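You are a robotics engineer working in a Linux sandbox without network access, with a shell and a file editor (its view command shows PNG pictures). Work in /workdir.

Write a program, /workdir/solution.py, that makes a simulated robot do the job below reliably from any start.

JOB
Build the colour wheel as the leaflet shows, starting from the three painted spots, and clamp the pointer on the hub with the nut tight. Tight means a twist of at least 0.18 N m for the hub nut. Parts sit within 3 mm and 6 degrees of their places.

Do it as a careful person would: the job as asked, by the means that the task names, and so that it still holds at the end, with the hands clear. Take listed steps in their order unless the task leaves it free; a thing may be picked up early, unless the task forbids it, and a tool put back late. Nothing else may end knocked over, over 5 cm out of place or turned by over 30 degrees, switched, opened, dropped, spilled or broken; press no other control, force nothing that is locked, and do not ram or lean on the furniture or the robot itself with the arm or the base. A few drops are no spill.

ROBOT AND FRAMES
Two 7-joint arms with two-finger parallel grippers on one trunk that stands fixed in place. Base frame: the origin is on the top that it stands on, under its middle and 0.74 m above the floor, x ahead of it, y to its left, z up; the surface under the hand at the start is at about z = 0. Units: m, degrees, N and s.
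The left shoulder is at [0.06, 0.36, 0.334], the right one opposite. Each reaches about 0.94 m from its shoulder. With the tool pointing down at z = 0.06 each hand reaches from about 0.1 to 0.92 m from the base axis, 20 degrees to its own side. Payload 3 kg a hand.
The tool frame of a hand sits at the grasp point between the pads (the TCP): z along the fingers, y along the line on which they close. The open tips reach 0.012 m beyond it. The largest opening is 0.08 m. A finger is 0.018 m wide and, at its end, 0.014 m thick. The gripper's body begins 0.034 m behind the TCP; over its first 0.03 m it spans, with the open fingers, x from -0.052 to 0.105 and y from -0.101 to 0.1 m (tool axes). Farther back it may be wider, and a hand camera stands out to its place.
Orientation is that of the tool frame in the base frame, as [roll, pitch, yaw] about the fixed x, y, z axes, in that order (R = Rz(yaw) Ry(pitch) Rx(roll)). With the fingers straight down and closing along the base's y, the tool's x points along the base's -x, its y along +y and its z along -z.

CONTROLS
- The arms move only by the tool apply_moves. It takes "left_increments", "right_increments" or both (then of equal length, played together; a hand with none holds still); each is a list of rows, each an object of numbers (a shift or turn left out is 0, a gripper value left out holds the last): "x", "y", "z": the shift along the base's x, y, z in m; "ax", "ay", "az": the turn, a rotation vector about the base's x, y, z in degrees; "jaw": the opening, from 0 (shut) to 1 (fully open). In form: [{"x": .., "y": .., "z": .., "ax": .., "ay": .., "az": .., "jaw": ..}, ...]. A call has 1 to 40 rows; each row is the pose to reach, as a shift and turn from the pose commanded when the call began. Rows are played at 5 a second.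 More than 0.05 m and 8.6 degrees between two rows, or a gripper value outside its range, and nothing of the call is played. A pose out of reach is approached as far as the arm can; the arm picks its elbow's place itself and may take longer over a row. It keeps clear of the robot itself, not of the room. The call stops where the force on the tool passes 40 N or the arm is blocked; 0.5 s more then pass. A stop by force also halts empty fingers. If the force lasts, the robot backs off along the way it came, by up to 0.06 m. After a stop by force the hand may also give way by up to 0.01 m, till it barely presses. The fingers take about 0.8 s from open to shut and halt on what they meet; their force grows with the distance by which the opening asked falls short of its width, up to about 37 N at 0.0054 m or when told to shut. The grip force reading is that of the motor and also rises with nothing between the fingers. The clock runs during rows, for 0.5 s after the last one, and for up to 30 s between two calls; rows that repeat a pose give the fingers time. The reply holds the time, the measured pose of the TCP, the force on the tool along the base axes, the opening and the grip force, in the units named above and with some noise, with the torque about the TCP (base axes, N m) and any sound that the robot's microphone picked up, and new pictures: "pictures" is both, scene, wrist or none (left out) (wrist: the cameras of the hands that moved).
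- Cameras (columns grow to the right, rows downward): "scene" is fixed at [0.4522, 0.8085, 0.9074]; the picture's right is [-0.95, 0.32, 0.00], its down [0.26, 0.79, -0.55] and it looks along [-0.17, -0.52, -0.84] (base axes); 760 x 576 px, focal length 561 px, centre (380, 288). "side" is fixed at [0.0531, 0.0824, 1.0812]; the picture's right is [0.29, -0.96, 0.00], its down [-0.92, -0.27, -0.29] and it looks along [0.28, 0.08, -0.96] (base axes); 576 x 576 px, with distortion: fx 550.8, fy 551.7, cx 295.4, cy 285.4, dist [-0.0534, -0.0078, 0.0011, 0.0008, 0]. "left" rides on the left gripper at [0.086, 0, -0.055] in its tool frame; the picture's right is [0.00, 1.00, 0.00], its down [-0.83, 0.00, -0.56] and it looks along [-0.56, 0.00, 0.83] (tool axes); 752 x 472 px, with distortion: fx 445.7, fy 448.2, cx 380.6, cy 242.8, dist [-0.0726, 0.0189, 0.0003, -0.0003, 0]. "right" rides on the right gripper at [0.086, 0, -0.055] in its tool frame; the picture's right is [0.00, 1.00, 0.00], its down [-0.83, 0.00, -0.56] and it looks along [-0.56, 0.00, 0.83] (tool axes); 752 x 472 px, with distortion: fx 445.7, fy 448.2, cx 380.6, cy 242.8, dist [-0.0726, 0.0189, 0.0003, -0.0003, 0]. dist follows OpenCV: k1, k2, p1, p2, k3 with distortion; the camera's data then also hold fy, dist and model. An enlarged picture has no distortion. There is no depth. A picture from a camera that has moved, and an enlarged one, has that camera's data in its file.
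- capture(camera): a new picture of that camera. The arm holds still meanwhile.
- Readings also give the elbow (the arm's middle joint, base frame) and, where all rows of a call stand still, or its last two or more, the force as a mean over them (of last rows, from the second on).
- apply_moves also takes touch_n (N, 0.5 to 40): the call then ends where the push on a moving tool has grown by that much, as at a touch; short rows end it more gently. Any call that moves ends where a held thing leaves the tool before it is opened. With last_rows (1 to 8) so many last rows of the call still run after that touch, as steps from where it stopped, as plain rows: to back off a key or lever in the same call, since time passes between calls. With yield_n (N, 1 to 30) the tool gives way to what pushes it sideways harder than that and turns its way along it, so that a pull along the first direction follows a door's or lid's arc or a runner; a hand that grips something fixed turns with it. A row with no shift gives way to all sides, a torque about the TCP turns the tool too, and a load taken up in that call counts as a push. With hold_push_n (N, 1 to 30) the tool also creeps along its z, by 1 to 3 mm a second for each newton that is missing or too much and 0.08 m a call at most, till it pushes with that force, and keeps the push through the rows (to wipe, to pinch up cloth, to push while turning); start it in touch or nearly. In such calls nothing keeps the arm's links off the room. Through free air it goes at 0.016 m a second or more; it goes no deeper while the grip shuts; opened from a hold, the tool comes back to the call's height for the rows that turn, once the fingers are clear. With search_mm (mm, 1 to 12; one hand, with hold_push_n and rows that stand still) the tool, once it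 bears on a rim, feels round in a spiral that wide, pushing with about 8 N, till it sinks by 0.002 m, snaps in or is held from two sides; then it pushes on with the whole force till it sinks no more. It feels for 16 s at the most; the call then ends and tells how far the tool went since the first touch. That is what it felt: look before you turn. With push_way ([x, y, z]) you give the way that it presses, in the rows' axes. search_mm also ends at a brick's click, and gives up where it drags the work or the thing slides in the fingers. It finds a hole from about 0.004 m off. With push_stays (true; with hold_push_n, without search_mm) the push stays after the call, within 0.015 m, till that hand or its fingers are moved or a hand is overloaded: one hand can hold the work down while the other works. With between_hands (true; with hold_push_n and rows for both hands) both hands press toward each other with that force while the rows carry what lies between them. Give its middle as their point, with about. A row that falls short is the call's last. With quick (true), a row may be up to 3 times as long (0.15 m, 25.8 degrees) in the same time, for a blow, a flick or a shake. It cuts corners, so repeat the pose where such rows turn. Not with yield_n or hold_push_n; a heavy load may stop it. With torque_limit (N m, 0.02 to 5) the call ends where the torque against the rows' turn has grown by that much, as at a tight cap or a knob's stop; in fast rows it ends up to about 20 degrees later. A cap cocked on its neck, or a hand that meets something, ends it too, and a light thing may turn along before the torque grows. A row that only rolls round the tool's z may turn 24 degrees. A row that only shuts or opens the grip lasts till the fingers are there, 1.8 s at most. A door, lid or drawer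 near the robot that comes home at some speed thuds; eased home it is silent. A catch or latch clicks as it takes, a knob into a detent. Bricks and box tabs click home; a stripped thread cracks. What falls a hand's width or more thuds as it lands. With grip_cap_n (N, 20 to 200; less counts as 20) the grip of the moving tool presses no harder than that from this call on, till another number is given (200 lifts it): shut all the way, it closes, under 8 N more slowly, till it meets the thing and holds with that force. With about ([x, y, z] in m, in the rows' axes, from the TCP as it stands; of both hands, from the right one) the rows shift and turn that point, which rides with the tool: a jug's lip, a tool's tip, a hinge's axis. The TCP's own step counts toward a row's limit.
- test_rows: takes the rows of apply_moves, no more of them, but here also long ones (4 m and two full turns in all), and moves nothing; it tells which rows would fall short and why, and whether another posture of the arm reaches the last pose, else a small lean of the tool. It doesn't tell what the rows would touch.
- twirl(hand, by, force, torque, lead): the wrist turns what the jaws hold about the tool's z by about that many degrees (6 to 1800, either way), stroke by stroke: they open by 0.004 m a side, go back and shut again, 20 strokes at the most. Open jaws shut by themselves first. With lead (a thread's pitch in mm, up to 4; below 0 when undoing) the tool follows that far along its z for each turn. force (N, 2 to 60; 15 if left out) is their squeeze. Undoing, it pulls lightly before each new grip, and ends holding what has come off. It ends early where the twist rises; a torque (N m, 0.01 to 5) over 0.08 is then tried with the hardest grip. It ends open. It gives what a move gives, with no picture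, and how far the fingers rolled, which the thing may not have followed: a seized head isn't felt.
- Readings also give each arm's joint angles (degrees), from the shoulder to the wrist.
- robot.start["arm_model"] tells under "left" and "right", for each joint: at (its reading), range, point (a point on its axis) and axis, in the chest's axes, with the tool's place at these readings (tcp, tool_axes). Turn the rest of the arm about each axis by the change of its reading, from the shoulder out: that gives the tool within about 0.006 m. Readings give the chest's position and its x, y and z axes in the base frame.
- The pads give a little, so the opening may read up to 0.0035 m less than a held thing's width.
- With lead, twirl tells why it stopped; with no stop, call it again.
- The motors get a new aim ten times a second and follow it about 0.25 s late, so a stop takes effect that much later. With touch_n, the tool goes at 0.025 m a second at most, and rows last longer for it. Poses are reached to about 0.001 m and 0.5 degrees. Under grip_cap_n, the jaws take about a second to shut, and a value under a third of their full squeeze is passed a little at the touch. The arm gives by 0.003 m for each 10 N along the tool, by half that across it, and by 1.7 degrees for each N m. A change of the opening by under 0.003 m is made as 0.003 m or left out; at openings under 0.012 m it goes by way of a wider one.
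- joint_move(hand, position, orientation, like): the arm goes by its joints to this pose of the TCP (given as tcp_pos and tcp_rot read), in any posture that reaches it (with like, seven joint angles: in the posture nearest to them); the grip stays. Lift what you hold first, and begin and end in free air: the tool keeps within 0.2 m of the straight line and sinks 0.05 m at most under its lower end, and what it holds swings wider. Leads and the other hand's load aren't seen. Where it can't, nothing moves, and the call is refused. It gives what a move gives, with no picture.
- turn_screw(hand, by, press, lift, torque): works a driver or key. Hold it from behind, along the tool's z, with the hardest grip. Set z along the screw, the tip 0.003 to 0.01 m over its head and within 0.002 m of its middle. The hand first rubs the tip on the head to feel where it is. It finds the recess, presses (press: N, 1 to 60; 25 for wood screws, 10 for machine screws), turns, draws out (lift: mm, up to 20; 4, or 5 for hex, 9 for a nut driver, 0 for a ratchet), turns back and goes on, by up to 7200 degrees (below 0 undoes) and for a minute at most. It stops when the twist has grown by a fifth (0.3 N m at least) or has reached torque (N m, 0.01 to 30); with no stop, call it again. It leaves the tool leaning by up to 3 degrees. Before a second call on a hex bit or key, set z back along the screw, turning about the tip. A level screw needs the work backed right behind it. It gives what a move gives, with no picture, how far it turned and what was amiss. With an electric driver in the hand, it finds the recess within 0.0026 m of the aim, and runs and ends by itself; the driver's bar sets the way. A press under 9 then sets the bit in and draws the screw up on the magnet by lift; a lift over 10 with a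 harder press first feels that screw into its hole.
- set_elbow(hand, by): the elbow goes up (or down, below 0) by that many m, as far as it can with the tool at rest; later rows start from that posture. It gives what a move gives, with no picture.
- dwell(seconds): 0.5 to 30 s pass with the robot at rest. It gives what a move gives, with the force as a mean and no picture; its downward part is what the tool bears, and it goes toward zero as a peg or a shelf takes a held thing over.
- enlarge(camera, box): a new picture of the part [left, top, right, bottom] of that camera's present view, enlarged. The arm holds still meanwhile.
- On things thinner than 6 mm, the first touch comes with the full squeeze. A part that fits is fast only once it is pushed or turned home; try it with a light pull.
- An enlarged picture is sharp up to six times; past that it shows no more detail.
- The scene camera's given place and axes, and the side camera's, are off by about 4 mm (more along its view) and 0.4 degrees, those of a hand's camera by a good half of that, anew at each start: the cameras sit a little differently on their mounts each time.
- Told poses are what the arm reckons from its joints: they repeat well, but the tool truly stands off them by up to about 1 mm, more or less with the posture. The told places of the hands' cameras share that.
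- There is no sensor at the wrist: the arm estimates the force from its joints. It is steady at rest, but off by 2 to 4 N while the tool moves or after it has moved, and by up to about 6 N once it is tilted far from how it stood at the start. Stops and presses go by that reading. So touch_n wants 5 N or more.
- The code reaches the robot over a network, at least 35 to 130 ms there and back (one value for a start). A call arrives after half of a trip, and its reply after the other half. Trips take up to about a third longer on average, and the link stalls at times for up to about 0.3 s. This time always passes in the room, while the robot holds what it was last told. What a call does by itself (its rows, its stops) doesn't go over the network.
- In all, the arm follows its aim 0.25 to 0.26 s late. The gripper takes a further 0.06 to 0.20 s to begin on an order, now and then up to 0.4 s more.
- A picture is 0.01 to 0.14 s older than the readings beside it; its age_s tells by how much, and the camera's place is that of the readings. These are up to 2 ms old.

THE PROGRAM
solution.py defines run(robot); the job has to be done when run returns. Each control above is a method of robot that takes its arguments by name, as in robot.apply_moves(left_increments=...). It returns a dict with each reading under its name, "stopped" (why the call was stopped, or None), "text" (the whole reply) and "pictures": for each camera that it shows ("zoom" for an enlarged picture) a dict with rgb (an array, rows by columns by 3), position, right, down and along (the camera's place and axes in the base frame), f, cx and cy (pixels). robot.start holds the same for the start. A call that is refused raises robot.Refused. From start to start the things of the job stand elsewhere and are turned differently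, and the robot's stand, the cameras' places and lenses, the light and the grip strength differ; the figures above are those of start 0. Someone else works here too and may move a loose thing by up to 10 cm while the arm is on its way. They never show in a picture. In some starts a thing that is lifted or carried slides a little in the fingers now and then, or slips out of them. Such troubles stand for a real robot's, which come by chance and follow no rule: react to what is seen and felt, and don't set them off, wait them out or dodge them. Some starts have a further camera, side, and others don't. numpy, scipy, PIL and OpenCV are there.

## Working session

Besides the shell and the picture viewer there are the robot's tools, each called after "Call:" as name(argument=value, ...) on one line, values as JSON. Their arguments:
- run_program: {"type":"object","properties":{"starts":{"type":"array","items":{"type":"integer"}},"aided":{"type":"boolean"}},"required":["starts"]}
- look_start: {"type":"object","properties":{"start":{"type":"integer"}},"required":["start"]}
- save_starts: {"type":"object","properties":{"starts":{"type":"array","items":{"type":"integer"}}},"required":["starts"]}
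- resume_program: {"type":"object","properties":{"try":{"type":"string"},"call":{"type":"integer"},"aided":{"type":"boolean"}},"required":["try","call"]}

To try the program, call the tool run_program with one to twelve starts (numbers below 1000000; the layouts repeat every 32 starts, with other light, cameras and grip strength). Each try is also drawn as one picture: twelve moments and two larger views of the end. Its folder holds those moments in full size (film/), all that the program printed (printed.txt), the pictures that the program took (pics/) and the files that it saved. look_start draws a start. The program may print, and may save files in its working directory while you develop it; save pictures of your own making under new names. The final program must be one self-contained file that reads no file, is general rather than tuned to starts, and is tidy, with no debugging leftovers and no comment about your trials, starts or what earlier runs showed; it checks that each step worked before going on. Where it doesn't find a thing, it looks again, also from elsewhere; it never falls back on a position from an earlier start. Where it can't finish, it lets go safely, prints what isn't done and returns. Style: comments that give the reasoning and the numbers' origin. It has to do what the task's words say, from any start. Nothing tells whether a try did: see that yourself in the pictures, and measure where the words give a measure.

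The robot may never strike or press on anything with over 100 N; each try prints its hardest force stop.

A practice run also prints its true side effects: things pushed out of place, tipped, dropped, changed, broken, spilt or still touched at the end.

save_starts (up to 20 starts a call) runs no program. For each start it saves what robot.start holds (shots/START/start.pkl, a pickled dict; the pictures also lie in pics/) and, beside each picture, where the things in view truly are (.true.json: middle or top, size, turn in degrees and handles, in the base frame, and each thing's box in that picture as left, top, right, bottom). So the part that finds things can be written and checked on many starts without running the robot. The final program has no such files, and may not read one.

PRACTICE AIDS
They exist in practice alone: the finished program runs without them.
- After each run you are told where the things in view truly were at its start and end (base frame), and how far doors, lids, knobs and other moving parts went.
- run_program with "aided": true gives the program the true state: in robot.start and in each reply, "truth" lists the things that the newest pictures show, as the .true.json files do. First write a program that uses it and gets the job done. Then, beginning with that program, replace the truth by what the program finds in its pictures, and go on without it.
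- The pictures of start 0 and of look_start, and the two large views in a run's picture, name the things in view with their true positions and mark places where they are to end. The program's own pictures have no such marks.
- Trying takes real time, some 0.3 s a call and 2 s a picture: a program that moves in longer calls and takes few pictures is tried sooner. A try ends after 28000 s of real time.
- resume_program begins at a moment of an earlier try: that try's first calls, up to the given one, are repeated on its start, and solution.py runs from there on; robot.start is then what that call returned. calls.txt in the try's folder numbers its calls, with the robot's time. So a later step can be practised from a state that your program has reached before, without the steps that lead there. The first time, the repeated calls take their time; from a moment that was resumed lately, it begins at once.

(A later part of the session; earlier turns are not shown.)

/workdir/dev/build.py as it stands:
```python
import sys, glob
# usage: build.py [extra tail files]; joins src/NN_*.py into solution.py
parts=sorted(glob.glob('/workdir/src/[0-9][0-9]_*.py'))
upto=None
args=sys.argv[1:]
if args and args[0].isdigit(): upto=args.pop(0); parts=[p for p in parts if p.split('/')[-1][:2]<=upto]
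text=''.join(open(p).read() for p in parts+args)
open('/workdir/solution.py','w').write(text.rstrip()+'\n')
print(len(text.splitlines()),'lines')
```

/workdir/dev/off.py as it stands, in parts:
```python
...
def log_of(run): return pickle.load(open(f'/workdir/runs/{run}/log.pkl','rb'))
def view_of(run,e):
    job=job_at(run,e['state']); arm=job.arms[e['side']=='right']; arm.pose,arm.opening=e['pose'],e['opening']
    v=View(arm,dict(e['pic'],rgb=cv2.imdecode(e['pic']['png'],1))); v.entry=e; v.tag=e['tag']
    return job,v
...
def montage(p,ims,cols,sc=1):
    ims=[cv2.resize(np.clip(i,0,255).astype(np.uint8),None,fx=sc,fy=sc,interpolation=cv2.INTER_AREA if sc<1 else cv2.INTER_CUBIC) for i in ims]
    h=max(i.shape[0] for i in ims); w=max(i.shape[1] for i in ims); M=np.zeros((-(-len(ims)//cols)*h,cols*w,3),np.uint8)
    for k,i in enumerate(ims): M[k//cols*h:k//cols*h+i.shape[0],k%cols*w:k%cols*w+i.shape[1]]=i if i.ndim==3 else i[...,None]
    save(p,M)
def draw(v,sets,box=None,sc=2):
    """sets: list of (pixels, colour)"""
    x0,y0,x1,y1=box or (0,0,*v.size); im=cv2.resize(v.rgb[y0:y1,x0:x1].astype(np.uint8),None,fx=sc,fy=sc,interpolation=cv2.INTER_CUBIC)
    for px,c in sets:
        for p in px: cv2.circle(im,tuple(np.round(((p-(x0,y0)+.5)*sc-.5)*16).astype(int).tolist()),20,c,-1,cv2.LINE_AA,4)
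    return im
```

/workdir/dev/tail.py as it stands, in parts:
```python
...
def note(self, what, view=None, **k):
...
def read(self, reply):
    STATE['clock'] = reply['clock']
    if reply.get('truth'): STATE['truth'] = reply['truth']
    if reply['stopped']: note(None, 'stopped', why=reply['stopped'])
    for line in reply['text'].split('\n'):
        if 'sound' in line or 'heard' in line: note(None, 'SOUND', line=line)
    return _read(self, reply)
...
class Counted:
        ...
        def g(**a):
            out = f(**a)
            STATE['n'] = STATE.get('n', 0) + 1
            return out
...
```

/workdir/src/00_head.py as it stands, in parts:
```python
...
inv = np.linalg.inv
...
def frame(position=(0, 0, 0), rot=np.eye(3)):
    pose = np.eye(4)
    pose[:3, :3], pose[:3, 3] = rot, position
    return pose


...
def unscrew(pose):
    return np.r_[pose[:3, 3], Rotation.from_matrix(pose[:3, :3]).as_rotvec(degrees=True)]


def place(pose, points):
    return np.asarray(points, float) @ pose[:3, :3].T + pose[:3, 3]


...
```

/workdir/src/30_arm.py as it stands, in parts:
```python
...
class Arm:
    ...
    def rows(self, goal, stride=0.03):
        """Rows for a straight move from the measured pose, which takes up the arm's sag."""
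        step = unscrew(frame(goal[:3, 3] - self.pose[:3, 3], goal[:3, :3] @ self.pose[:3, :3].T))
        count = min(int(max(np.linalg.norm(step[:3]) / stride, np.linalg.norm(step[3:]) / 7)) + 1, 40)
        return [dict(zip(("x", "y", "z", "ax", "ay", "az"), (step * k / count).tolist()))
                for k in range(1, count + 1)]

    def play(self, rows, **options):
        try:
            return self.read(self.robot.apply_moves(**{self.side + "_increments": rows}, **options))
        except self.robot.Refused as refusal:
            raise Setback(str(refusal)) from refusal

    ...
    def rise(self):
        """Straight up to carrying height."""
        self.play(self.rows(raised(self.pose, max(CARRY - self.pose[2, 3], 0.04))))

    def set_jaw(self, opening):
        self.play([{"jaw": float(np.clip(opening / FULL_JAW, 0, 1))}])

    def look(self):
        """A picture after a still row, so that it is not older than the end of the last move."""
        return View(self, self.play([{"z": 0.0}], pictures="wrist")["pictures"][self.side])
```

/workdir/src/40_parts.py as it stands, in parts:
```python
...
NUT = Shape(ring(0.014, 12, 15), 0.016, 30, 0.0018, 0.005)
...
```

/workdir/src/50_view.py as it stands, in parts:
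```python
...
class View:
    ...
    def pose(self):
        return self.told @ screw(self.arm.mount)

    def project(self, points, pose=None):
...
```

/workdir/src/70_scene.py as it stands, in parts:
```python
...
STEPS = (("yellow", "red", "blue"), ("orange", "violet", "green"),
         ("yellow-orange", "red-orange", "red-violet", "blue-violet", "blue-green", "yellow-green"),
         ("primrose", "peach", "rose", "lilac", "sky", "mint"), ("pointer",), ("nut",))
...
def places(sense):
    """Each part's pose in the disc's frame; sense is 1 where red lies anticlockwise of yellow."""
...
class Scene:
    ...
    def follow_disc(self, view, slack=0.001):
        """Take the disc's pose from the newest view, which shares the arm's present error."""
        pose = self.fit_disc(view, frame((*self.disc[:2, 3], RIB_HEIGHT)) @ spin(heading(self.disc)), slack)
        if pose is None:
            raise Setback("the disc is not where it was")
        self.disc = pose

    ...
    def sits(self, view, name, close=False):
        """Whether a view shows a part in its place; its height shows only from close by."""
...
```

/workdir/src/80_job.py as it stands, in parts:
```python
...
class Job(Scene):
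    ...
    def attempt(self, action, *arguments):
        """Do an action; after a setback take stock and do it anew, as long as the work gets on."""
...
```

Call:
resume_program(try="027_start10", call=423, aided=true)

```text
start 10: the program ran to its end; ended at 877 s after 35 calls; force stops 1, the hardest at 40 N; side effects: none; picture: runs/030_start10/film.png
truly, at the start (base frame, m): colour wheel disc middle [0.355, 0.2, 0.028], turned -90.0 degrees; primrose tint tile middle [0.332, -0.236, 0.011], turned -103.0 degrees; peach tint tile middle [0.517, -0.141, 0.011], turned -78.0 degrees; rose tint tile middle [0.395, 0.497, 0.011], turned -90.0 degrees; lilac tint tile middle [0.224, -0.106, 0.011], turned 32.0 degrees; sky tint tile middle [0.475, -0.015, 0.011], turned 144.0 degrees; mint tint tile middle [0.315, 0.405, 0.011], turned -90.0 degrees; yellow hue tile middle [0.235, 0.405, 0.011], turned -90.0 degrees; yellow orange hue tile middle [0.315, 0.497, 0.011], turned -90.0 degrees; orange hue tile middle [0.365, -0.093, 0.011], turned 176.0 degrees; red orange hue tile middle [0.315, 0.589, 0.011], turned -90.0 degrees; red hue tile middle [0.328, -0.016, 0.011], turned -8.0 degrees; red violet hue tile middle [0.395, 0.405, 0.011], turned -90.0 degrees; violet hue tile middle [0.452, -0.221, 0.011], turned -157.0 degrees; blue violet hue tile middle [0.235, 0.497, 0.011], turned -90.0 degrees; blue hue tile middle [0.185, -0.249, 0.01], turned -165.0 degrees
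truly, at the end (base frame, m): colour wheel disc middle [0.341, 0.217, 0.028], turned -159.0 degrees; primrose tint tile middle [0.356, 0.174, 0.02], turned -159.0 degrees; peach tint tile middle [0.312, 0.182, 0.02], turned 141.0 degrees; rose tint tile middle [0.297, 0.224, 0.02], turned 81.0 degrees; lilac tint tile middle [0.324, 0.258, 0.02], turned 21.0 degrees; sky tint tile middle [0.369, 0.251, 0.02], turned -39.0 degrees; mint tint tile middle [0.385, 0.21, 0.02], turned -100.0 degrees; yellow hue tile middle [0.379, 0.116, 0.02], turned -159.0 degrees; yellow orange hue tile middle [0.324, 0.111, 0.02], turned 171.0 degrees; orange hue tile middle [0.273, 0.134, 0.02], turned 141.0 degrees; red orange hue tile middle [0.24, 0.179, 0.02], turned 111.0 degrees; red hue tile middle [0.235, 0.234, 0.02], turned 81.0 degrees; red violet hue tile middle [0.258, 0.284, 0.02], turned 51.0 degrees; violet hue tile middle [0.303, 0.317, 0.02], turned 21.0 degrees; blue violet hue tile middle [0.358, 0.322, 0.02], turned -9.0 degrees; blue hue tile middle [0.408, 0.3, 0.02], turned -39.0 degrees
real 230 cpu 5 pictures 11 seated 20
```

```bash
cd /workdir && r=$(ls runs | tail -1); echo $r; grep -v -E " (part|disc|state) " runs/$r/notes.txt | grep -v -E "check name=[a-z-]+ .*close=False" | cut -c1-400; grep -E "check name=(nut|pointer)" runs/$r/notes.txt
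```

```text
030_start10
433 690s c3 plan name=nut arm=left cost=0.00 firm=True
436 694s c3 pick name=nut pose=(438.8,-94.2,20.4 h-9.7 s0.0)
438 697s c3 down off=[0.47 0.09 -0.35 0.20 0.10 0.33] q=[48 37 2.20 116 -2.50 27 42]
439 698s c3 shut d=0.25 force=[1.80 -0.90 0.10]
442 702s c3 held name=nut q=1.00 pose=(353.8,199.5,94.4 h10.7 s0.4) first=0 d=[0.40 -0.04 -0.64 0.02 -0.06 0.01]
443 703s c3 align off=[0.10 -0.09 0.15 0.22 -0.25 0.10]
444 704s c3 held name=nut q=1.00 pose=(353.5,200.2,77.9 h10.7 s0.3) first=0 d=[0.35 0.10 -0.12 -0.00 -0.11 -0.00]
445 705s c3 align off=[-0.05 -0.08 0.18 -0.00 0.09 -0.29]
446 706s c3 stopped why=stopped in row 5 (left hand): the force on the tool changed by as much as was asked; the commanded pose now lies on the row's line, as far along as the tool got
446 706s c3 in left=7.02 off=[0.05 0.15 -7.02 -0.00 -0.01 -0.29] force=[-1.70 1.40 -0.20] q=[29 5.20 -0.40 167 1.20 8.40 39]
447 759s c3 twirl rolled=900.00 pose=(350.4,203.8,62.9 h9.7 s0.9) text=w: [0.022, -0.2569, 0.6418]|chest position: [0.0, -0.0001, 0.3341]|chest axes: [[1.0, 0.0, 0.0], [0.0, 1.0, 0.0], [0.0, 0.0, 1.0]]|stops so far: 1, the hardest at 40 N|fingers rolled: 900.0|strokes: 6
448 821s c3 twirl rolled=900.00 pose=(344.2,207.9,61.9 h9.0 s1.5) text=ow: [0.022, -0.2581, 0.642]|chest position: [0.0, -0.0001, 0.3341]|chest axes: [[1.0, 0.0, 0.0], [0.0, 1.0, 0.0], [0.0, 0.0, 1.0]]|stops so far: 1, the hardest at 40 N|fingers rolled: 900.0|strokes: 7
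449 859s c4 stopped why=the twist at the wrist rose to the torque asked for
449 859s c4 twirl rolled=415.00 pose=(339.8,216.6,61.1 h-25.4 s1.3) text=3341]|chest axes: [[1.0, 0.0, 0.0], [0.0, 1.0, 0.0], [0.0, 0.0, 1.0]]|stops so far: 1, the hardest at 40 N|fingers rolled: 415.0|strokes: 5|stopped: the twist at the wrist rose to the torque asked for
425 682s c1 check name=pointer q=0.91 pose=(353.4,199.4,38.6 h-18.9 s0.3) lift=0.12 d=[-0.02 -0.01 0.11 -0.00 0.00 0.32] close=False
427 684s c1 check name=pointer q=0.92 pose=(353.3,199.4,38.7 h-19.0 s0.3) lift=0.16 d=[-0.16 0.03 0.16 -0.00 0.01 0.26] close=False
429 686s c2 check name=pointer q=0.92 pose=(353.3,199.4,38.7 h-18.9 s0.3) lift=0.15 d=[-0.05 0.01 0.14 -0.00 0.00 0.30] close=False
431 688s c2 check name=pointer q=0.92 pose=(353.3,199.4,38.7 h-19.0 s0.3) lift=0.16 d=[-0.15 0.02 0.15 -0.00 0.01 0.26] close=False
433 690s c2 check name=pointer q=0.92 pose=(353.3,199.4,38.7 h-18.9 s0.3) lift=0.18 d=[-0.07 0.03 0.18 -0.00 0.00 0.28] close=False
457 874s c5 check name=pointer q=0.96 pose=(340.3,216.3,38.6 h-69.1 s0.1) lift=-0.02 d=[-0.06 -0.14 -0.03 -0.00 0.00 0.21] close=False
457 874s c5 check name=nut q=1.00 pose=(341.0,216.2,54.8 h-34.1 s0.1) lift=0.11 d=[0.43 0.35 0.11 -0.00 0.00 5.22] close=False
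```

```bash
cd /workdir && cat > dev/x1.py <<'EOF'
def go_on(self):
    for count in (5, 6):
        while self.attempt(self.work_on, STEPS[4:count]):
            pass
Job.go_on = go_on
def tq(arm, r):
    return np.array(r[arm.side + '_ft_torque'], float)
def tighten(self, arm):
    self.note('state', None)
    arm.load = None
    axis = arm.pose
    def show(what, r):
        self.note(what, None, off=unscrew(inv(axis) @ arm.pose) * [1e3, 1e3, 1e3, 1, 1, 1], f=arm.force, t=tq(arm, r), jaw=arm.opening * 1e3, j7=arm.q[6])
    S = 120
    for k in range(26):
        r = arm.play([{"az": -S * i / 40} for i in range(1, 41)], hold_push_n=15, torque_limit=0.22)
        show('stroke', r)
        if arm.stopped:
            break
        z = arm.pose[2, 3]
        arm.set_jaw(0.036)
        back = frame((*axis[:2, 3], z + 0.0), axis[:3, :3])
        r = arm.play(arm.rows(back)); show('back', r)
        r = arm.play([{"jaw": 0.0}]); show('shut', r)
    show('dwell', arm.read(self.robot.dwell(seconds=1)))
    for k in range(10):
        r = arm.play([{"az": -1.5}, {"az": -3}, {"az": -3}, {"az": -3}]); show('more', r)
        if abs(tq(arm, r)[2]) > 0.5: break
    arm.set_jaw(0.036)
    show('dwell', arm.read(self.robot.dwell(seconds=1)))
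    arm.rise()
Job.tighten = tighten
EOF
python3 dev/build.py dev/tail.py dev/x1.py
```

```text
1819 lines
```

Call:
run_program(starts=[1,10], aided=true)

```text
start 1: the program ran to its end; ended at 237 s after 116 calls; force stops 0; side effects: none; picture: runs/031_start1/film.png
truly, at the start (base frame, m): colour wheel disc middle [0.355, 0.3, 0.028], turned -90.0 degrees; primrose tint tile middle [0.325, -0.148, 0.01], turned 75.0 degrees; peach tint tile middle [0.395, 0.003, 0.011], turned -90.0 degrees; rose tint tile middle [0.406, 0.627, 0.011], turned 151.0 degrees; lilac tint tile middle [0.206, -0.007, 0.011], turned -94.0 degrees; sky tint tile middle [0.363, 0.071, 0.011], turned -4.0 degrees; mint tint tile middle [0.376, 0.482, 0.011], turned 177.0 degrees; yellow hue tile middle [0.179, 0.503, 0.009], turned -5.0 degrees; yellow orange hue tile middle [0.285, 0.492, 0.011], turned 173.0 degrees; orange hue tile middle [0.315, 0.003, 0.011], turned -90.0 degrees; red orange hue tile middle [0.315, 0.689, 0.011], turned -90.0 degrees; red hue tile middle [0.471, -0.008, 0.011], turned -167.0 degrees; red violet hue tile middle [0.495, 0.728, 0.011], turned -18.0 degrees; violet hue tile middle [0.395, -0.089, 0.011], turned -90.0 degrees; blue violet hue tile middle [0.194, 0.591, 0.011], turned 130.0 degrees; blue hue tile middle [0.213, -0.128, 0.011], turned 96.0 degrees
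truly, at the end (base frame, m): colour wheel disc middle [0.357, 0.297, 0.028], turned -91.0 degrees; primrose tint tile middle [0.326, -0.148, 0.01], turned 75.0 degrees; peach tint tile middle [0.395, 0.003, 0.011], turned -90.0 degrees; rose tint tile middle [0.406, 0.627, 0.011], turned 151.0 degrees; lilac tint tile middle [0.206, -0.007, 0.011], turned -94.0 degrees; sky tint tile middle [0.363, 0.071, 0.011], turned -4.0 degrees; mint tint tile middle [0.376, 0.482, 0.011], turned 177.0 degrees; yellow hue tile middle [0.179, 0.503, 0.009], turned -5.0 degrees; yellow orange hue tile middle [0.285, 0.492, 0.011], turned 173.0 degrees; orange hue tile middle [0.315, 0.003, 0.011], turned -90.0 degrees; red orange hue tile middle [0.315, 0.689, 0.011], turned -90.0 degrees; red hue tile middle [0.471, -0.008, 0.011], turned -167.0 degrees; red violet hue tile middle [0.495, 0.728, 0.011], turned -18.0 degrees; violet hue tile middle [0.395, -0.089, 0.011], turned -90.0 degrees; blue violet hue tile middle [0.194, 0.591, 0.011], turned 130.0 degrees; blue hue tile middle [0.213, -0.128, 0.011], turned 96.0 degrees
STUCK with the nut tight, something is out of its place ['yellow', 'yellow-orange', 'orange', 'red-orange', 'red', 'red-violet', 'violet', 'blue-violet', 'blue', 'blue-green', 'green', 'yellow-green', 'primrose', 'peach', 'rose', 'lilac', 'sky', 'mint', 'nut']
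real 239 cpu 45 pictures 28 seated 1

start 10: the program ran to its end; ended at 192 s after 92 calls; force stops 0; side effects: none; picture: runs/031_start10/film.png
truly, at the start (base frame, m): colour wheel disc middle [0.355, 0.2, 0.028], turned -90.0 degrees; primrose tint tile middle [0.332, -0.236, 0.011], turned -103.0 degrees; peach tint tile middle [0.517, -0.141, 0.011], turned -78.0 degrees; rose tint tile middle [0.395, 0.497, 0.011], turned -90.0 degrees; lilac tint tile middle [0.224, -0.106, 0.011], turned 32.0 degrees; sky tint tile middle [0.475, -0.015, 0.011], turned 144.0 degrees; mint tint tile middle [0.315, 0.405, 0.011], turned -90.0 degrees; yellow hue tile middle [0.235, 0.405, 0.011], turned -90.0 degrees; yellow orange hue tile middle [0.315, 0.497, 0.011], turned -90.0 degrees; orange hue tile middle [0.365, -0.093, 0.011], turned 176.0 degrees; red orange hue tile middle [0.315, 0.589, 0.011], turned -90.0 degrees; red hue tile middle [0.328, -0.016, 0.011], turned -8.0 degrees; red violet hue tile middle [0.395, 0.405, 0.011], turned -90.0 degrees; violet hue tile middle [0.452, -0.221, 0.011], turned -157.0 degrees; blue violet hue tile middle [0.235, 0.497, 0.011], turned -90.0 degrees; blue hue tile middle [0.185, -0.249, 0.01], turned -165.0 degrees
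truly, at the end (base frame, m): colour wheel disc middle [0.355, 0.2, 0.028], turned -90.0 degrees; primrose tint tile middle [0.332, -0.236, 0.011], turned -103.0 degrees; peach tint tile middle [0.517, -0.141, 0.011], turned -78.0 degrees; rose tint tile middle [0.395, 0.497, 0.011], turned -90.0 degrees; lilac tint tile middle [0.224, -0.106, 0.011], turned 32.0 degrees; sky tint tile middle [0.475, -0.015, 0.011], turned 144.0 degrees; mint tint tile middle [0.315, 0.405, 0.011], turned -90.0 degrees; yellow hue tile middle [0.235, 0.405, 0.011], turned -90.0 degrees; yellow orange hue tile middle [0.315, 0.497, 0.011], turned -90.0 degrees; orange hue tile middle [0.365, -0.093, 0.011], turned 176.0 degrees; red orange hue tile middle [0.315, 0.589, 0.011], turned -90.0 degrees; red hue tile middle [0.328, -0.016, 0.011], turned -8.0 degrees; red violet hue tile middle [0.395, 0.405, 0.011], turned -90.0 degrees; violet hue tile middle [0.452, -0.221, 0.011], turned -157.0 degrees; blue violet hue tile middle [0.235, 0.497, 0.011], turned -90.0 degrees; blue hue tile middle [0.185, -0.249, 0.01], turned -166.0 degrees
STUCK with the nut tight, something is out of its place ['yellow', 'yellow-orange', 'orange', 'red-orange', 'red', 'red-violet', 'violet', 'blue-violet', 'blue', 'blue-green', 'green', 'yellow-green', 'primrose', 'peach', 'rose', 'lilac', 'sky', 'mint', 'nut']
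real 222 cpu 41 pictures 25 seated 1
```

```bash
cd /workdir && for r in $(ls runs | tail -2); do echo $r; awk '/plan name=nut/{p=1} p' runs/$r/notes.txt | grep -v -E " (part|state|align|back|shut off)" | cut -c1-170; done
```

```text
031_start1
62 148s c39 plan name=nut arm=left cost=0.00 firm=True
65 152s c40 pick name=nut pose=(484.6,-119.3,21.7 h8.2 s0.0)
67 155s c40 down off=[-0.62 0.94 -0.48 0.10 -0.00 -0.29] q=[48 43 -0.10 104 0.30 33 -3.30]
68 156s c40 shut d=-1.95 force=[-0.90 -1.40 -0.10]
70 158s c40 stopped why=stopped (left hand): the held thing left the tool; the commanded pose is now the measured one
73 163s c41 disc n=270 q=0.99 step=[-1.83 -0.19 0.64 0.03 0.06 0.08]
77 172s c44 plan name=nut arm=right cost=0.00 firm=True
80 179s c45 pick name=nut pose=(482.2,-120.5,21.0 h20.5 s0.0)
82 182s c45 down off=[0.39 0.34 0.78 0.10 0.10 -0.24] q=[30 27 0.10 138 -0.50 16 9.30]
83 184s c45 shut d=0.05 force=[0.80 0.50 1.30]
86 188s c45 held name=nut q=1.00 pose=(354.9,302.4,95.1 h59.9 s0.1) first=0 d=[0.98 1.06 0.10 -0.09 -0.05 -0.01]
86 188s c45 disc n=158 q=0.91 step=[-0.63 -0.26 0.33 -0.04 0.08 0.04]
88 190s c45 held name=nut q=1.00 pose=(354.6,300.5,77.8 h60.3 s0.1) first=0 d=[0.29 -0.31 -0.43 -0.09 -0.16 -0.02]
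88 190s c45 disc n=137 q=0.84 step=[-0.03 -0.12 0.23 -0.01 0.06 0.02]
90 193s c45 stopped why=stopped in row 7 (right hand): the force on the tool changed by as much as was asked; the commanded pose now lies on the row's line, as far along 
90 193s c45 in left=6.94 off=[0.86 -0.07 -6.93 0.14 -0.04 -0.13] force=[-0.10 0.20 2.70] q=[64 50 2.10 83 -2.00 47 6.60]
91 202s c45 stroke off=[-2.83 1.50 0.79 -1.31 -0.54 120] f=[-0.60 0.50 16] t=[-0.41 0.22 0.31] jaw=27.10 j7=115.30
95 212s c45 stopped why=stopped in row 13 (right hand): the torque grew by the amount asked; the commanded pose is now the measured one
95 212s c45 stroke off=[2.43 2.49 9.81 0.48 -0.62 36] f=[-1.80 -1.90 1.40] t=[0.01 -0.10 0.34] jaw=25.50 j7=40.90
96 214s c45 dwell off=[2.35 2.54 9.81 0.48 -0.61 36] f=[-1.90 -2.10 1.90] t=[-0.01 -0.12 0.30] jaw=25.50 j7=41.00
97 216s c45 more off=[2.25 2.37 9.91 0.33 -0.77 38] f=[-0.80 1.40 0.70] t=[-0.36 -0.12 0.31] jaw=25.50 j7=43.30
98 217s c45 more off=[1.94 2.43 9.91 0.49 -0.60 42] f=[-1.80 -0.10 0.70] t=[-0.14 0.12 0.28] jaw=25.50 j7=46.10
99 218s c45 more off=[1.76 2.53 9.71 0.50 -0.59 44] f=[-2.50 -0.90 1.00] t=[-0.08 -0.07 0.28] jaw=25.50 j7=48.70
100 220s c45 more off=[1.44 2.37 9.71 0.50 -0.58 48] f=[1.10 2.00 1.20] t=[-0.25 0.03 0.31] jaw=25.50 j7=51.60
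101 221s c45 more off=[1.53 2.32 9.71 0.51 -0.57 50] f=[1.10 4.80 1.00] t=[-0.23 -0.07 0.34] jaw=25.50 j7=54.10
102 223s c45 more off=[1.43 2.14 9.71 0.51 -0.56 53] f=[1.50 1.30 0.30] t=[0.05 -0.05 0.27] jaw=25.50 j7=56.80
103 224s c45 more off=[1.39 2.28 9.71 0.51 -0.54 56] f=[1.60 0.20 1.40] t=[0.11 -0.09 0.34] jaw=25.50 j7=59.60
104 225s c45 more off=[1.79 2.17 9.81 0.52 -0.53 60] f=[0.70 4.90 0.70] t=[-0.24 0.05 0.20] jaw=25.50 j7=62.40
105 227s c45 more off=[2.05 2.02 9.91 0.52 -0.52 63] f=[0.10 2.90 0.80] t=[-0.45 -0.04 0.17] jaw=25.50 j7=65.10
106 228s c45 more off=[1.82 2.03 9.91 0.53 -0.51 66] f=[-0.50 2.30 1.20] t=[-0.24 -0.06 0.17] jaw=25.50 j7=67.80
108 231s c45 dwell off=[1.91 1.98 9.91 0.03 -0.70 65] f=[0.00 1.40 0.80] t=[-0.19 -0.03 0.14] jaw=35.40 j7=67.50
110 233s c45 disc n=199 q=0.92 step=[2.07 -3.44 0.27 -0.03 -0.03 -0.54]
110 233s c45 check name=nut q=0.58 pose=(355.7,297.1,51.4 h62.2 s1.7) lift=-2.67 d=[-0.26 0.70 -3.08 -1.57 -0.59 2.59] close=True
031_start10
57 126s c39 plan name=nut arm=left cost=0.00 firm=True
60 130s c40 pick name=nut pose=(439.3,-93.4,20.5 h20.2 s0.0)
62 133s c40 down off=[0.20 -0.25 -0.21 -0.10 0.20 0.16] q=[50 37 0.40 116 -0.80 27 11]
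63 134s c40 shut d=-1.55 force=[-1.40 0.10 0.60]
66 138s c40 held name=nut q=1.00 pose=(355.1,199.8,94.2 h59.7 s0.3) first=0 d=[0.10 -0.21 -0.33 0.32 0.06 -0.06]
66 138s c40 disc n=181 q=0.96 step=[-0.24 0.40 0.12 0.10 -0.09 -0.00]
68 140s c40 held name=nut q=1.00 pose=(355.4,200.1,78.0 h59.7 s0.2) first=0 d=[0.19 0.03 0.10 -0.53 -0.06 -0.08]
68 140s c40 disc n=161 q=0.93 step=[0.13 0.10 0.46 0.11 -0.10 0.01]
70 143s c40 stopped why=stopped in row 6 (left hand): the force on the tool changed by as much as was asked; the commanded pose now lies on the row's line, as far along a
70 143s c40 in left=7.21 off=[0.55 0.44 -7.21 0.12 -0.09 -0.29] force=[0.30 0.70 0.00] q=[28 5.30 0.70 167 -1.00 8.00 30]
71 151s c40 stroke off=[-0.50 -0.21 1.90 -0.35 -0.57 120] f=[-4.80 1.80 16] t=[0.23 0.08 0.12] jaw=25.50 j7=-76.30
75 167s c40 stopped why=stopped in row 40 (left hand): the torque grew by the amount asked; the commanded pose is now the measured one
75 167s c40 stroke off=[-0.50 0.09 5.50 -0.04 -0.04 116] f=[-0.30 -1.70 -1.00] t=[0.16 0.12 -0.04] jaw=26.90 j7=-69.40
76 169s c41 dwell off=[-0.50 0.09 5.50 -0.04 -0.04 116] f=[0.00 -1.60 -1.80] t=[0.15 0.11 -0.01] jaw=26.90 j7=-69.50
77 170s c41 more off=[-0.50 0.09 5.50 0.06 -0.10 119] f=[-1.20 0.20 -0.30] t=[-0.12 -0.24 0.17] jaw=26.90 j7=-72.10
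78 172s c41 more off=[-0.50 0.09 5.50 0.06 -0.11 122] f=[0.40 -0.10 -1.90] t=[0.09 -0.03 0.13] jaw=26.90 j7=-74.80
79 173s c41 more off=[-0.60 0.09 5.50 0.06 -0.11 125] f=[-1.20 0.10 -0.50] t=[-0.10 -0.09 0.09] jaw=26.90 j7=-77.50
80 174s c41 more off=[-0.60 0.09 5.50 0.05 -0.11 128] f=[1.00 -0.20 -0.30] t=[-0.09 -0.02 0.23] jaw=26.90 j7=-80.30
81 176s c41 more off=[-0.60 0.09 5.50 0.05 -0.11 131] f=[0.20 -2.10 0.70] t=[0.08 -0.24 0.17] jaw=26.90 j7=-82.90
82 177s c41 more off=[-0.60 0.09 5.50 0.05 -0.12 134] f=[0.80 -2.60 -1.30] t=[0.34 -0.01 0.13] jaw=26.90 j7=-85.40
83 178s c41 more off=[-0.60 0.09 5.50 0.05 -0.12 138] f=[-1.10 0.70 -2.90] t=[-0.14 -0.25 0.00] jaw=26.90 j7=-88.20
84 180s c41 more off=[-0.60 -0.01 5.50 0.04 -0.12 140] f=[0.90 0.60 -2.90] t=[-0.09 0.10 0.07] jaw=26.90 j7=-90.40
85 181s c41 more off=[-0.60 -0.01 5.50 0.04 -0.13 143] f=[0.60 0.50 -2.00] t=[-0.19 0.18 0.18] jaw=26.90 j7=-93.00
86 182s c41 more off=[-0.60 -0.01 5.60 0.04 -0.13 146] f=[0.20 -1.60 -1.60] t=[0.24 0.03 0.09] jaw=26.90 j7=-95.80
88 185s c41 dwell off=[-0.60 -0.01 5.60 0.04 -0.13 146] f=[1.30 -1.90 -1.10] t=[0.27 0.22 0.04] jaw=35.80 j7=-95.80
90 187s c41 disc n=194 q=0.80 step=[0.06 -0.24 0.33 0.13 0.10 -0.19]
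90 187s c41 check name=nut q=0.31 pose=(355.5,199.7,54.3 h51.4 s0.5) lift=-0.16 d=[0.15 -0.45 -0.26 0.28 0.31 -8.32] close=True
```

```bash
cd /workdir; for r in 031_start1 031_start10; do grep -E " (back|shut off|SOUND)" runs/$r/notes.txt | cut -c1-170; done; python3 - <<'EOF'
exec(open('/workdir/dev/off.py').read())
ims=[]
for run in ('031_start1','031_start10','030_start10'):
    L=log_of(run); e=L[-1] if run!='030_start10' else [e for e in L if int(e['tag'])>449][0]
    job,v=view_of(run,e); g=job.disc@job.places['nut']
    c=v.project(g[None,:3,3])[0].astype(int); box=(c[0]-110,max(c[1]-110,0),c[0]+110,min(c[1]+90,472))
    ims.append(draw(v,[(v.project(place(g,NUT.edge)),(0,255,0))],box,2))
montage('dev/o.png',ims,3,1)
EOF
```

```text
93 207s c45 back off=[2.50 -2.04 9.81 0.40 -0.50 -0.10] f=[-1.30 2.60 0.50] t=[-0.21 -0.10 0.23] jaw=36.10 j7=8.40
94 208s c45 shut off=[2.47 -0.87 9.81 0.40 -0.50 0.00] f=[-4.50 1.20 1.20] t=[-0.15 -0.19 0.17] jaw=26.60 j7=8.50
73 157s c40 back off=[0.50 0.29 4.90 0.10 -0.20 0.20] f=[0.40 0.70 -2.90] t=[-0.07 -0.01 0.10] jaw=36.50 j7=30.30
74 158s c40 shut off=[0.40 0.19 4.70 0.10 -0.20 0.20] f=[1.10 -0.30 -2.40] t=[0.02 0.09 0.07] jaw=27.20 j7=30.30
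```

View /workdir/dev/o.png

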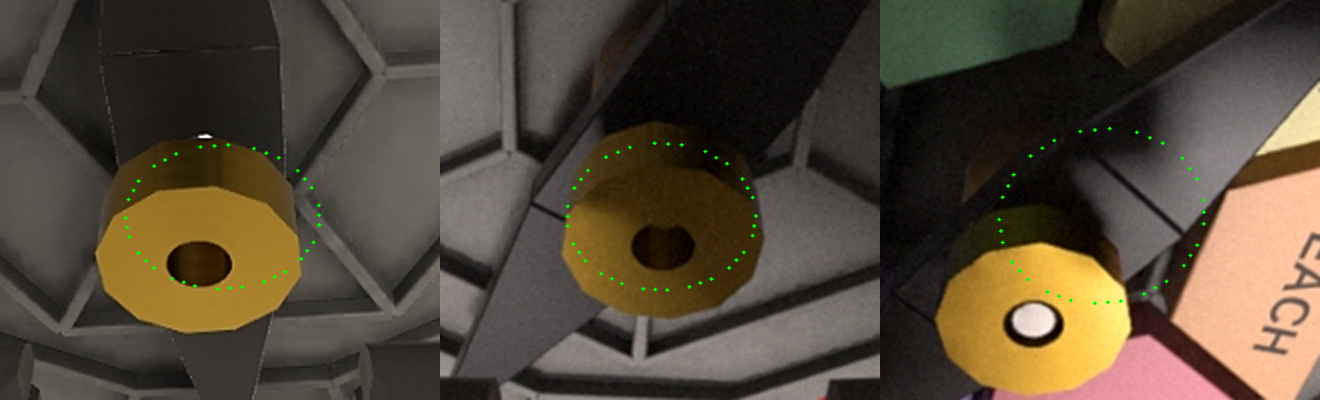

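```bash
cd /workdir && cat > dev/x1.py <<'EOF'
def go_on(self):
    for count in (5, 6):
        while self.attempt(self.work_on, STEPS[4:count]):
            pass
Job.go_on = go_on
def tq(arm, r):
    return np.array(r[arm.side + '_ft_torque'], float)
def resume(job): job.tighten(job.busy)
def tighten(self, arm):
    self.note('state', None)
    arm.load = None
    axis = arm.pose
    def show(what, r):
        self.note(what, None, off=unscrew(inv(axis) @ arm.pose) * [1e3, 1e3, 1e3, 1, 1, 1], f=arm.force, t=tq(arm, r), jaw=arm.opening * 1e3)
    S, push = 120, 0.005
    for k in range(22):
        rows = [{"jaw": 0.0}, {"z": -push}, {"z": -push}] + [{"z": -push - 0.0014 * i * 6 / 360, "az": -6 * i} for i in range(1, 21)]
        r = arm.play(rows, torque_limit=0.45)
        show('stroke', r)
        if arm.stopped:
            break
        r = arm.play([{"z": push}, {"z": push}, {"z": push, "jaw": 0.45}] + [{"z": push, "az": 20 * i} for i in range(1, 7)]); show('back', r)
    show('dwell', arm.read(self.robot.dwell(seconds=2)))
    r = arm.play([{"z": -push}] * 4); show('push', r)
    for k in range(14):
        r = arm.play([{"az": -2}] + [{"az": -4}] * 8); show('more', r)
    r = arm.play([{"z": push}, {"z": push}, {"z": push, "jaw": 0.45}])
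    show('dwell', arm.read(self.robot.dwell(seconds=2)))
    arm.rise()
    self.seated['nut'] = self.places['nut']
    view = arm.look(); self.follow_disc(view, 0.002); self.sits(view, 'nut', True); self.sits(view, 'pointer', True)
Job.tighten = tighten
EOF
python3 dev/build.py dev/tail.py dev/x1.py; echo "031_start10 70" > dev/resume.txt
```

```text
1819 lines
```

Call:
resume_program(try="031_start10", call=70, aided=true)

```text
start 10: the program ran to its end; ended at 347 s after 57 calls; force stops 0; side effects: none; picture: runs/032_start10/film.png
truly, at the start (base frame, m): colour wheel disc middle [0.355, 0.2, 0.028], turned -90.0 degrees; primrose tint tile middle [0.332, -0.236, 0.011], turned -103.0 degrees; peach tint tile middle [0.517, -0.141, 0.011], turned -78.0 degrees; rose tint tile middle [0.395, 0.497, 0.011], turned -90.0 degrees; lilac tint tile middle [0.224, -0.106, 0.011], turned 32.0 degrees; sky tint tile middle [0.475, -0.015, 0.011], turned 144.0 degrees; mint tint tile middle [0.315, 0.405, 0.011], turned -90.0 degrees; yellow hue tile middle [0.235, 0.405, 0.011], turned -90.0 degrees; yellow orange hue tile middle [0.315, 0.497, 0.011], turned -90.0 degrees; orange hue tile middle [0.365, -0.093, 0.011], turned 176.0 degrees; red orange hue tile middle [0.315, 0.589, 0.011], turned -90.0 degrees; red hue tile middle [0.328, -0.016, 0.011], turned -8.0 degrees; red violet hue tile middle [0.395, 0.405, 0.011], turned -90.0 degrees; violet hue tile middle [0.452, -0.221, 0.011], turned -157.0 degrees; blue violet hue tile middle [0.235, 0.497, 0.011], turned -90.0 degrees; blue hue tile middle [0.185, -0.249, 0.01], turned -165.0 degrees
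truly, at the end (base frame, m): colour wheel disc middle [0.35, 0.2, 0.028], turned -92.0 degrees; primrose tint tile middle [0.332, -0.237, 0.011], turned -103.0 degrees; peach tint tile middle [0.517, -0.142, 0.011], turned -78.0 degrees; rose tint tile middle [0.395, 0.496, 0.011], turned -90.0 degrees; lilac tint tile middle [0.224, -0.107, 0.011], turned 32.0 degrees; sky tint tile middle [0.475, -0.016, 0.011], turned 144.0 degrees; mint tint tile middle [0.315, 0.404, 0.011], turned -90.0 degrees; yellow hue tile middle [0.235, 0.404, 0.011], turned -90.0 degrees; yellow orange hue tile middle [0.315, 0.496, 0.011], turned -90.0 degrees; orange hue tile middle [0.365, -0.094, 0.011], turned 176.0 degrees; red orange hue tile middle [0.315, 0.588, 0.011], turned -90.0 degrees; red hue tile middle [0.328, -0.017, 0.011], turned -8.0 degrees; red violet hue tile middle [0.395, 0.404, 0.011], turned -90.0 degrees; violet hue tile middle [0.452, -0.222, 0.011], turned -157.0 degrees; blue violet hue tile middle [0.235, 0.496, 0.011], turned -90.0 degrees; blue hue tile middle [0.186, -0.25, 0.01], turned -167.0 degrees
real 332 cpu 1 pictures 1 seated 2
```

```bash
cd /workdir && r=$(ls runs | tail -1); echo $r; cat runs/$r/notes.txt | grep -v -E " (part|state|align)" | cut -c1-150
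```

```text
032_start10
0 143s c0 stopped why=stopped in row 6 (left hand): the force on the tool changed by as much as was asked; the commanded pose now lies on the row's li
0 143s c0 stopped why=stopped in row 6 (left hand): the force on the tool changed by as much as was asked; the commanded pose now lies on the row's li
71 148s c0 stroke off=[-0.70 -0.11 1.30 -0.56 -0.45 120] f=[-3.00 3.60 16] t=[0.26 -0.09 0.23] jaw=25.50
72 150s c0 back off=[-0.40 -0.20 0.70 -0.20 -0.10 -0.00] f=[1.00 -1.40 -2.90] t=[0.35 0.08 -0.10] jaw=36.50
73 156s c0 stroke off=[1.11 -1.50 4.30 -0.35 -0.57 120] f=[-8.20 0.60 13] t=[-0.12 0.06 0.02] jaw=25.50
74 159s c0 back off=[0.00 -0.40 1.10 -0.30 -0.10 -0.10] f=[0.10 -0.40 -2.50] t=[0.02 -0.02 0.04] jaw=36.50
75 164s c0 stroke off=[-0.20 -0.81 4.00 -0.24 -0.63 120] f=[-2.70 1.80 9.30] t=[0.03 0.20 0.08] jaw=25.50
76 167s c0 back off=[-0.29 -1.00 1.70 -0.30 -0.30 0.20] f=[-1.00 -1.80 -1.40] t=[0.17 -0.05 -0.02] jaw=36.50
77 174s c0 stroke off=[0.51 -1.41 5.10 -0.09 -0.86 120] f=[-2.60 -2.00 9.90] t=[0.11 0.08 0.12] jaw=25.50
78 176s c0 back off=[-0.60 -0.01 1.90 -0.30 0.10 -0.20] f=[1.80 -2.40 -1.20] t=[0.40 0.14 0.02] jaw=36.50
79 182s c0 stroke off=[-0.10 -0.31 5.30 -0.24 -0.63 120] f=[-0.70 1.60 12] t=[0.23 0.04 0.21] jaw=25.50
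80 184s c0 back off=[-0.10 -0.40 2.40 -0.10 -0.30 -0.10] f=[0.60 0.50 -1.80] t=[0.09 0.12 0.05] jaw=36.50
81 190s c0 stroke off=[0.61 -1.21 5.70 -0.41 -0.67 120] f=[-6.40 0.60 16] t=[0.11 0.27 0.12] jaw=25.50
82 192s c0 back off=[-0.50 -0.51 3.10 -0.20 -0.10 -0.10] f=[0.30 -0.10 -1.50] t=[-0.03 0.18 0.01] jaw=36.50
83 198s c0 stroke off=[-0.30 -0.81 6.70 -0.14 -0.69 120] f=[-2.10 2.50 11] t=[-0.04 0.25 0.20] jaw=25.50
84 201s c0 back off=[-0.50 -0.41 3.90 -0.40 -0.10 -0.00] f=[1.40 -1.20 -1.90] t=[0.09 0.15 -0.06] jaw=36.50
85 209s c0 stroke off=[-0.20 -0.61 7.30 -0.30 -0.74 120] f=[-1.20 2.50 12] t=[0.15 0.18 0.11] jaw=25.50
86 211s c0 back off=[-0.10 -0.41 4.60 -0.10 -0.20 -0.10] f=[0.40 0.40 -0.80] t=[-0.01 0.04 -0.04] jaw=36.50
87 218s c0 stroke off=[0.91 -1.61 7.90 0.03 -0.64 120] f=[-2.90 1.30 13] t=[0.00 0.13 0.13] jaw=25.50
88 220s c0 back off=[-0.50 -0.01 4.70 -0.30 0.10 -0.10] f=[-0.10 0.00 -3.20] t=[-0.10 0.01 0.02] jaw=36.50
89 226s c0 stroke off=[0.10 -0.61 8.20 -0.03 -0.75 120] f=[0.00 1.10 12] t=[0.28 0.23 0.04] jaw=25.50
90 228s c1 back off=[-0.30 -0.41 5.30 0.00 -0.00 0.10] f=[0.90 -0.50 -2.20] t=[-0.11 0.11 0.24] jaw=36.50
91 234s c1 stroke off=[0.30 -0.71 8.80 -0.35 -0.57 120] f=[0.10 0.60 11] t=[0.04 0.35 0.15] jaw=25.50
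92 236s c1 back off=[-0.10 -0.31 5.90 -0.20 -0.10 -0.00] f=[1.40 -1.00 -1.20] t=[0.20 0.12 -0.02] jaw=36.50
93 244s c1 stroke off=[-0.60 -0.52 8.90 -0.20 -0.80 120] f=[-0.60 -0.30 6.70] t=[0.19 0.26 -0.02] jaw=25.50
94 247s c1 back off=[-0.30 -0.51 6.20 -0.40 -0.20 0.10] f=[0.60 -1.40 -2.40] t=[0.39 0.02 -0.09] jaw=36.50
95 253s c1 stroke off=[0.41 -1.11 9.80 0.03 -0.65 120] f=[-5.60 0.90 11] t=[0.16 -0.06 -0.02] jaw=25.50
96 255s c1 back off=[0.20 -0.11 6.40 -0.10 0.00 -0.10] f=[0.80 1.40 -1.10] t=[-0.13 0.26 0.07] jaw=36.50
97 261s c1 stroke off=[-0.80 -0.02 9.80 -0.35 -0.57 120] f=[-3.60 4.20 11] t=[0.04 -0.38 0.09] jaw=25.50
98 264s c1 back off=[-0.60 -0.12 7.00 -0.20 -0.00 0.00] f=[-0.60 0.70 -3.90] t=[-0.12 -0.07 0.13] jaw=36.50
99 269s c1 stroke off=[0.61 -1.01 10 -0.14 -0.69 120] f=[-2.80 2.30 11] t=[-0.16 0.34 0.29] jaw=25.50
100 272s c1 back off=[-0.20 -0.51 7.80 -0.10 -0.30 -0.20] f=[-0.40 0.50 -0.50] t=[0.16 -0.06 -0.10] jaw=36.50
101 280s c1 stroke off=[-0.70 -0.32 12 -0.24 -0.63 120] f=[-0.30 3.70 9.00] t=[0.31 0.14 0.08] jaw=25.50
102 283s c1 back off=[0.00 -0.51 7.90 -0.20 -0.20 -0.10] f=[-1.10 -2.30 -1.10] t=[0.29 -0.17 0.12] jaw=36.50
103 290s c1 stroke off=[0.21 -1.42 12 -0.12 -0.42 120] f=[-4.00 0.10 5.90] t=[-0.13 0.08 0.26] jaw=27.20
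104 293s c1 back off=[-0.20 -0.52 8.80 -0.20 -0.10 0.10] f=[2.30 0.50 -0.10] t=[-0.13 0.54 0.10] jaw=36.30
105 300s c1 stopped why=stopped in row 23 (left hand): the torque grew by the amount asked; the commanded pose is now the measured one
105 300s c1 stroke off=[-0.90 -0.03 12 -0.34 -0.66 109] f=[0.20 -1.10 -0.60] t=[0.05 -0.18 0.14] jaw=26.00
106 302s c1 dwell off=[-0.90 0.07 12 -0.34 -0.66 109] f=[-0.50 -1.00 -0.60] t=[0.05 -0.19 0.14] jaw=25.90
107 303s c1 push off=[-0.90 0.07 13 -0.61 -1.04 109] f=[-4.90 1.40 21] t=[0.09 -0.21 0.24] jaw=25.80
108 306s c1 more off=[-1.20 0.67 13 -0.52 -1.41 113] f=[-3.20 3.60 18] t=[-0.38 -0.37 0.17] jaw=26.50
109 308s c1 more off=[-1.51 1.17 13 -0.65 -1.49 117] f=[-1.70 2.90 19] t=[-0.15 -0.27 0.03] jaw=26.70
110 310s c1 more off=[-2.11 1.47 13 -0.78 -1.58 121] f=[-1.70 4.40 20] t=[0.03 0.01 -0.06] jaw=27.20
111 313s c1 more off=[-2.41 1.56 13 -0.85 -1.58 125] f=[0.10 8.10 24] t=[-0.25 -0.07 0.12] jaw=27.30
112 315s c1 more off=[-2.61 1.46 13 -0.59 -1.74 129] f=[2.60 3.20 18] t=[0.02 0.21 0.11] jaw=27.40
113 318s c1 more off=[-2.91 1.46 13 -0.42 -1.84 133] f=[3.30 4.20 15] t=[-0.10 -0.04 0.15] jaw=27.30
114 320s c1 more off=[-3.01 1.36 13 -0.37 -1.89 137] f=[2.90 5.00 20] t=[-0.18 -0.21 -0.13] jaw=27.20
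115 322s c1 more off=[-2.91 0.96 13 -0.36 -2.06 141] f=[0.70 6.30 18] t=[-0.38 -0.41 -0.09] jaw=26.70
116 325s c1 more off=[-3.20 0.86 13 -0.43 -2.07 145] f=[0.20 5.60 22] t=[-0.37 -0.14 -0.13] jaw=26.30
117 327s c1 more off=[-3.60 0.86 13 -0.36 -1.56 149] f=[4.10 1.60 16] t=[-0.30 -0.09 -0.07] jaw=25.80
118 329s c1 more off=[-4.10 0.86 13 -0.36 -1.73 153] f=[7.40 2.30 14] t=[-0.16 0.27 0.31] jaw=25.50
119 332s c1 more off=[-4.70 0.75 13 -0.21 -1.94 156] f=[7.00 2.90 17] t=[-0.53 0.17 0.24] jaw=25.80
120 334s c1 more off=[-5.50 0.85 13 -0.17 -2.12 160] f=[7.30 4.10 15] t=[-0.23 0.20 0.23] jaw=26.20
121 336s c1 more off=[-5.70 0.55 13 -0.54 -2.12 165] f=[11 3.40 18] t=[-0.40 0.10 0.19] jaw=26.60
123 340s c1 dwell off=[-1.30 0.57 13 -0.11 -1.15 165] f=[-1.70 0.60 -0.50] t=[0.08 -0.19 0.12] jaw=36.70
125 342s c1 disc n=192 q=0.75 step=[-4.65 -1.22 0.25 0.03 0.13 -2.51]
125 342s c1 check name=nut q=0.94 pose=(350.9,199.0,54.2 h2.2 s0.7) lift=-0.14 d=[0.56 0.12 -0.29 0.15 0.59 4.83] close=True
125 342s c1 check name=pointer q=0.98 pose=(351.1,199.4,38.3 h-3.0 s1.0) lift=0.27 d=[0.74 0.54 -0.15 -1.05 -0.28 -0.35] close=True
```

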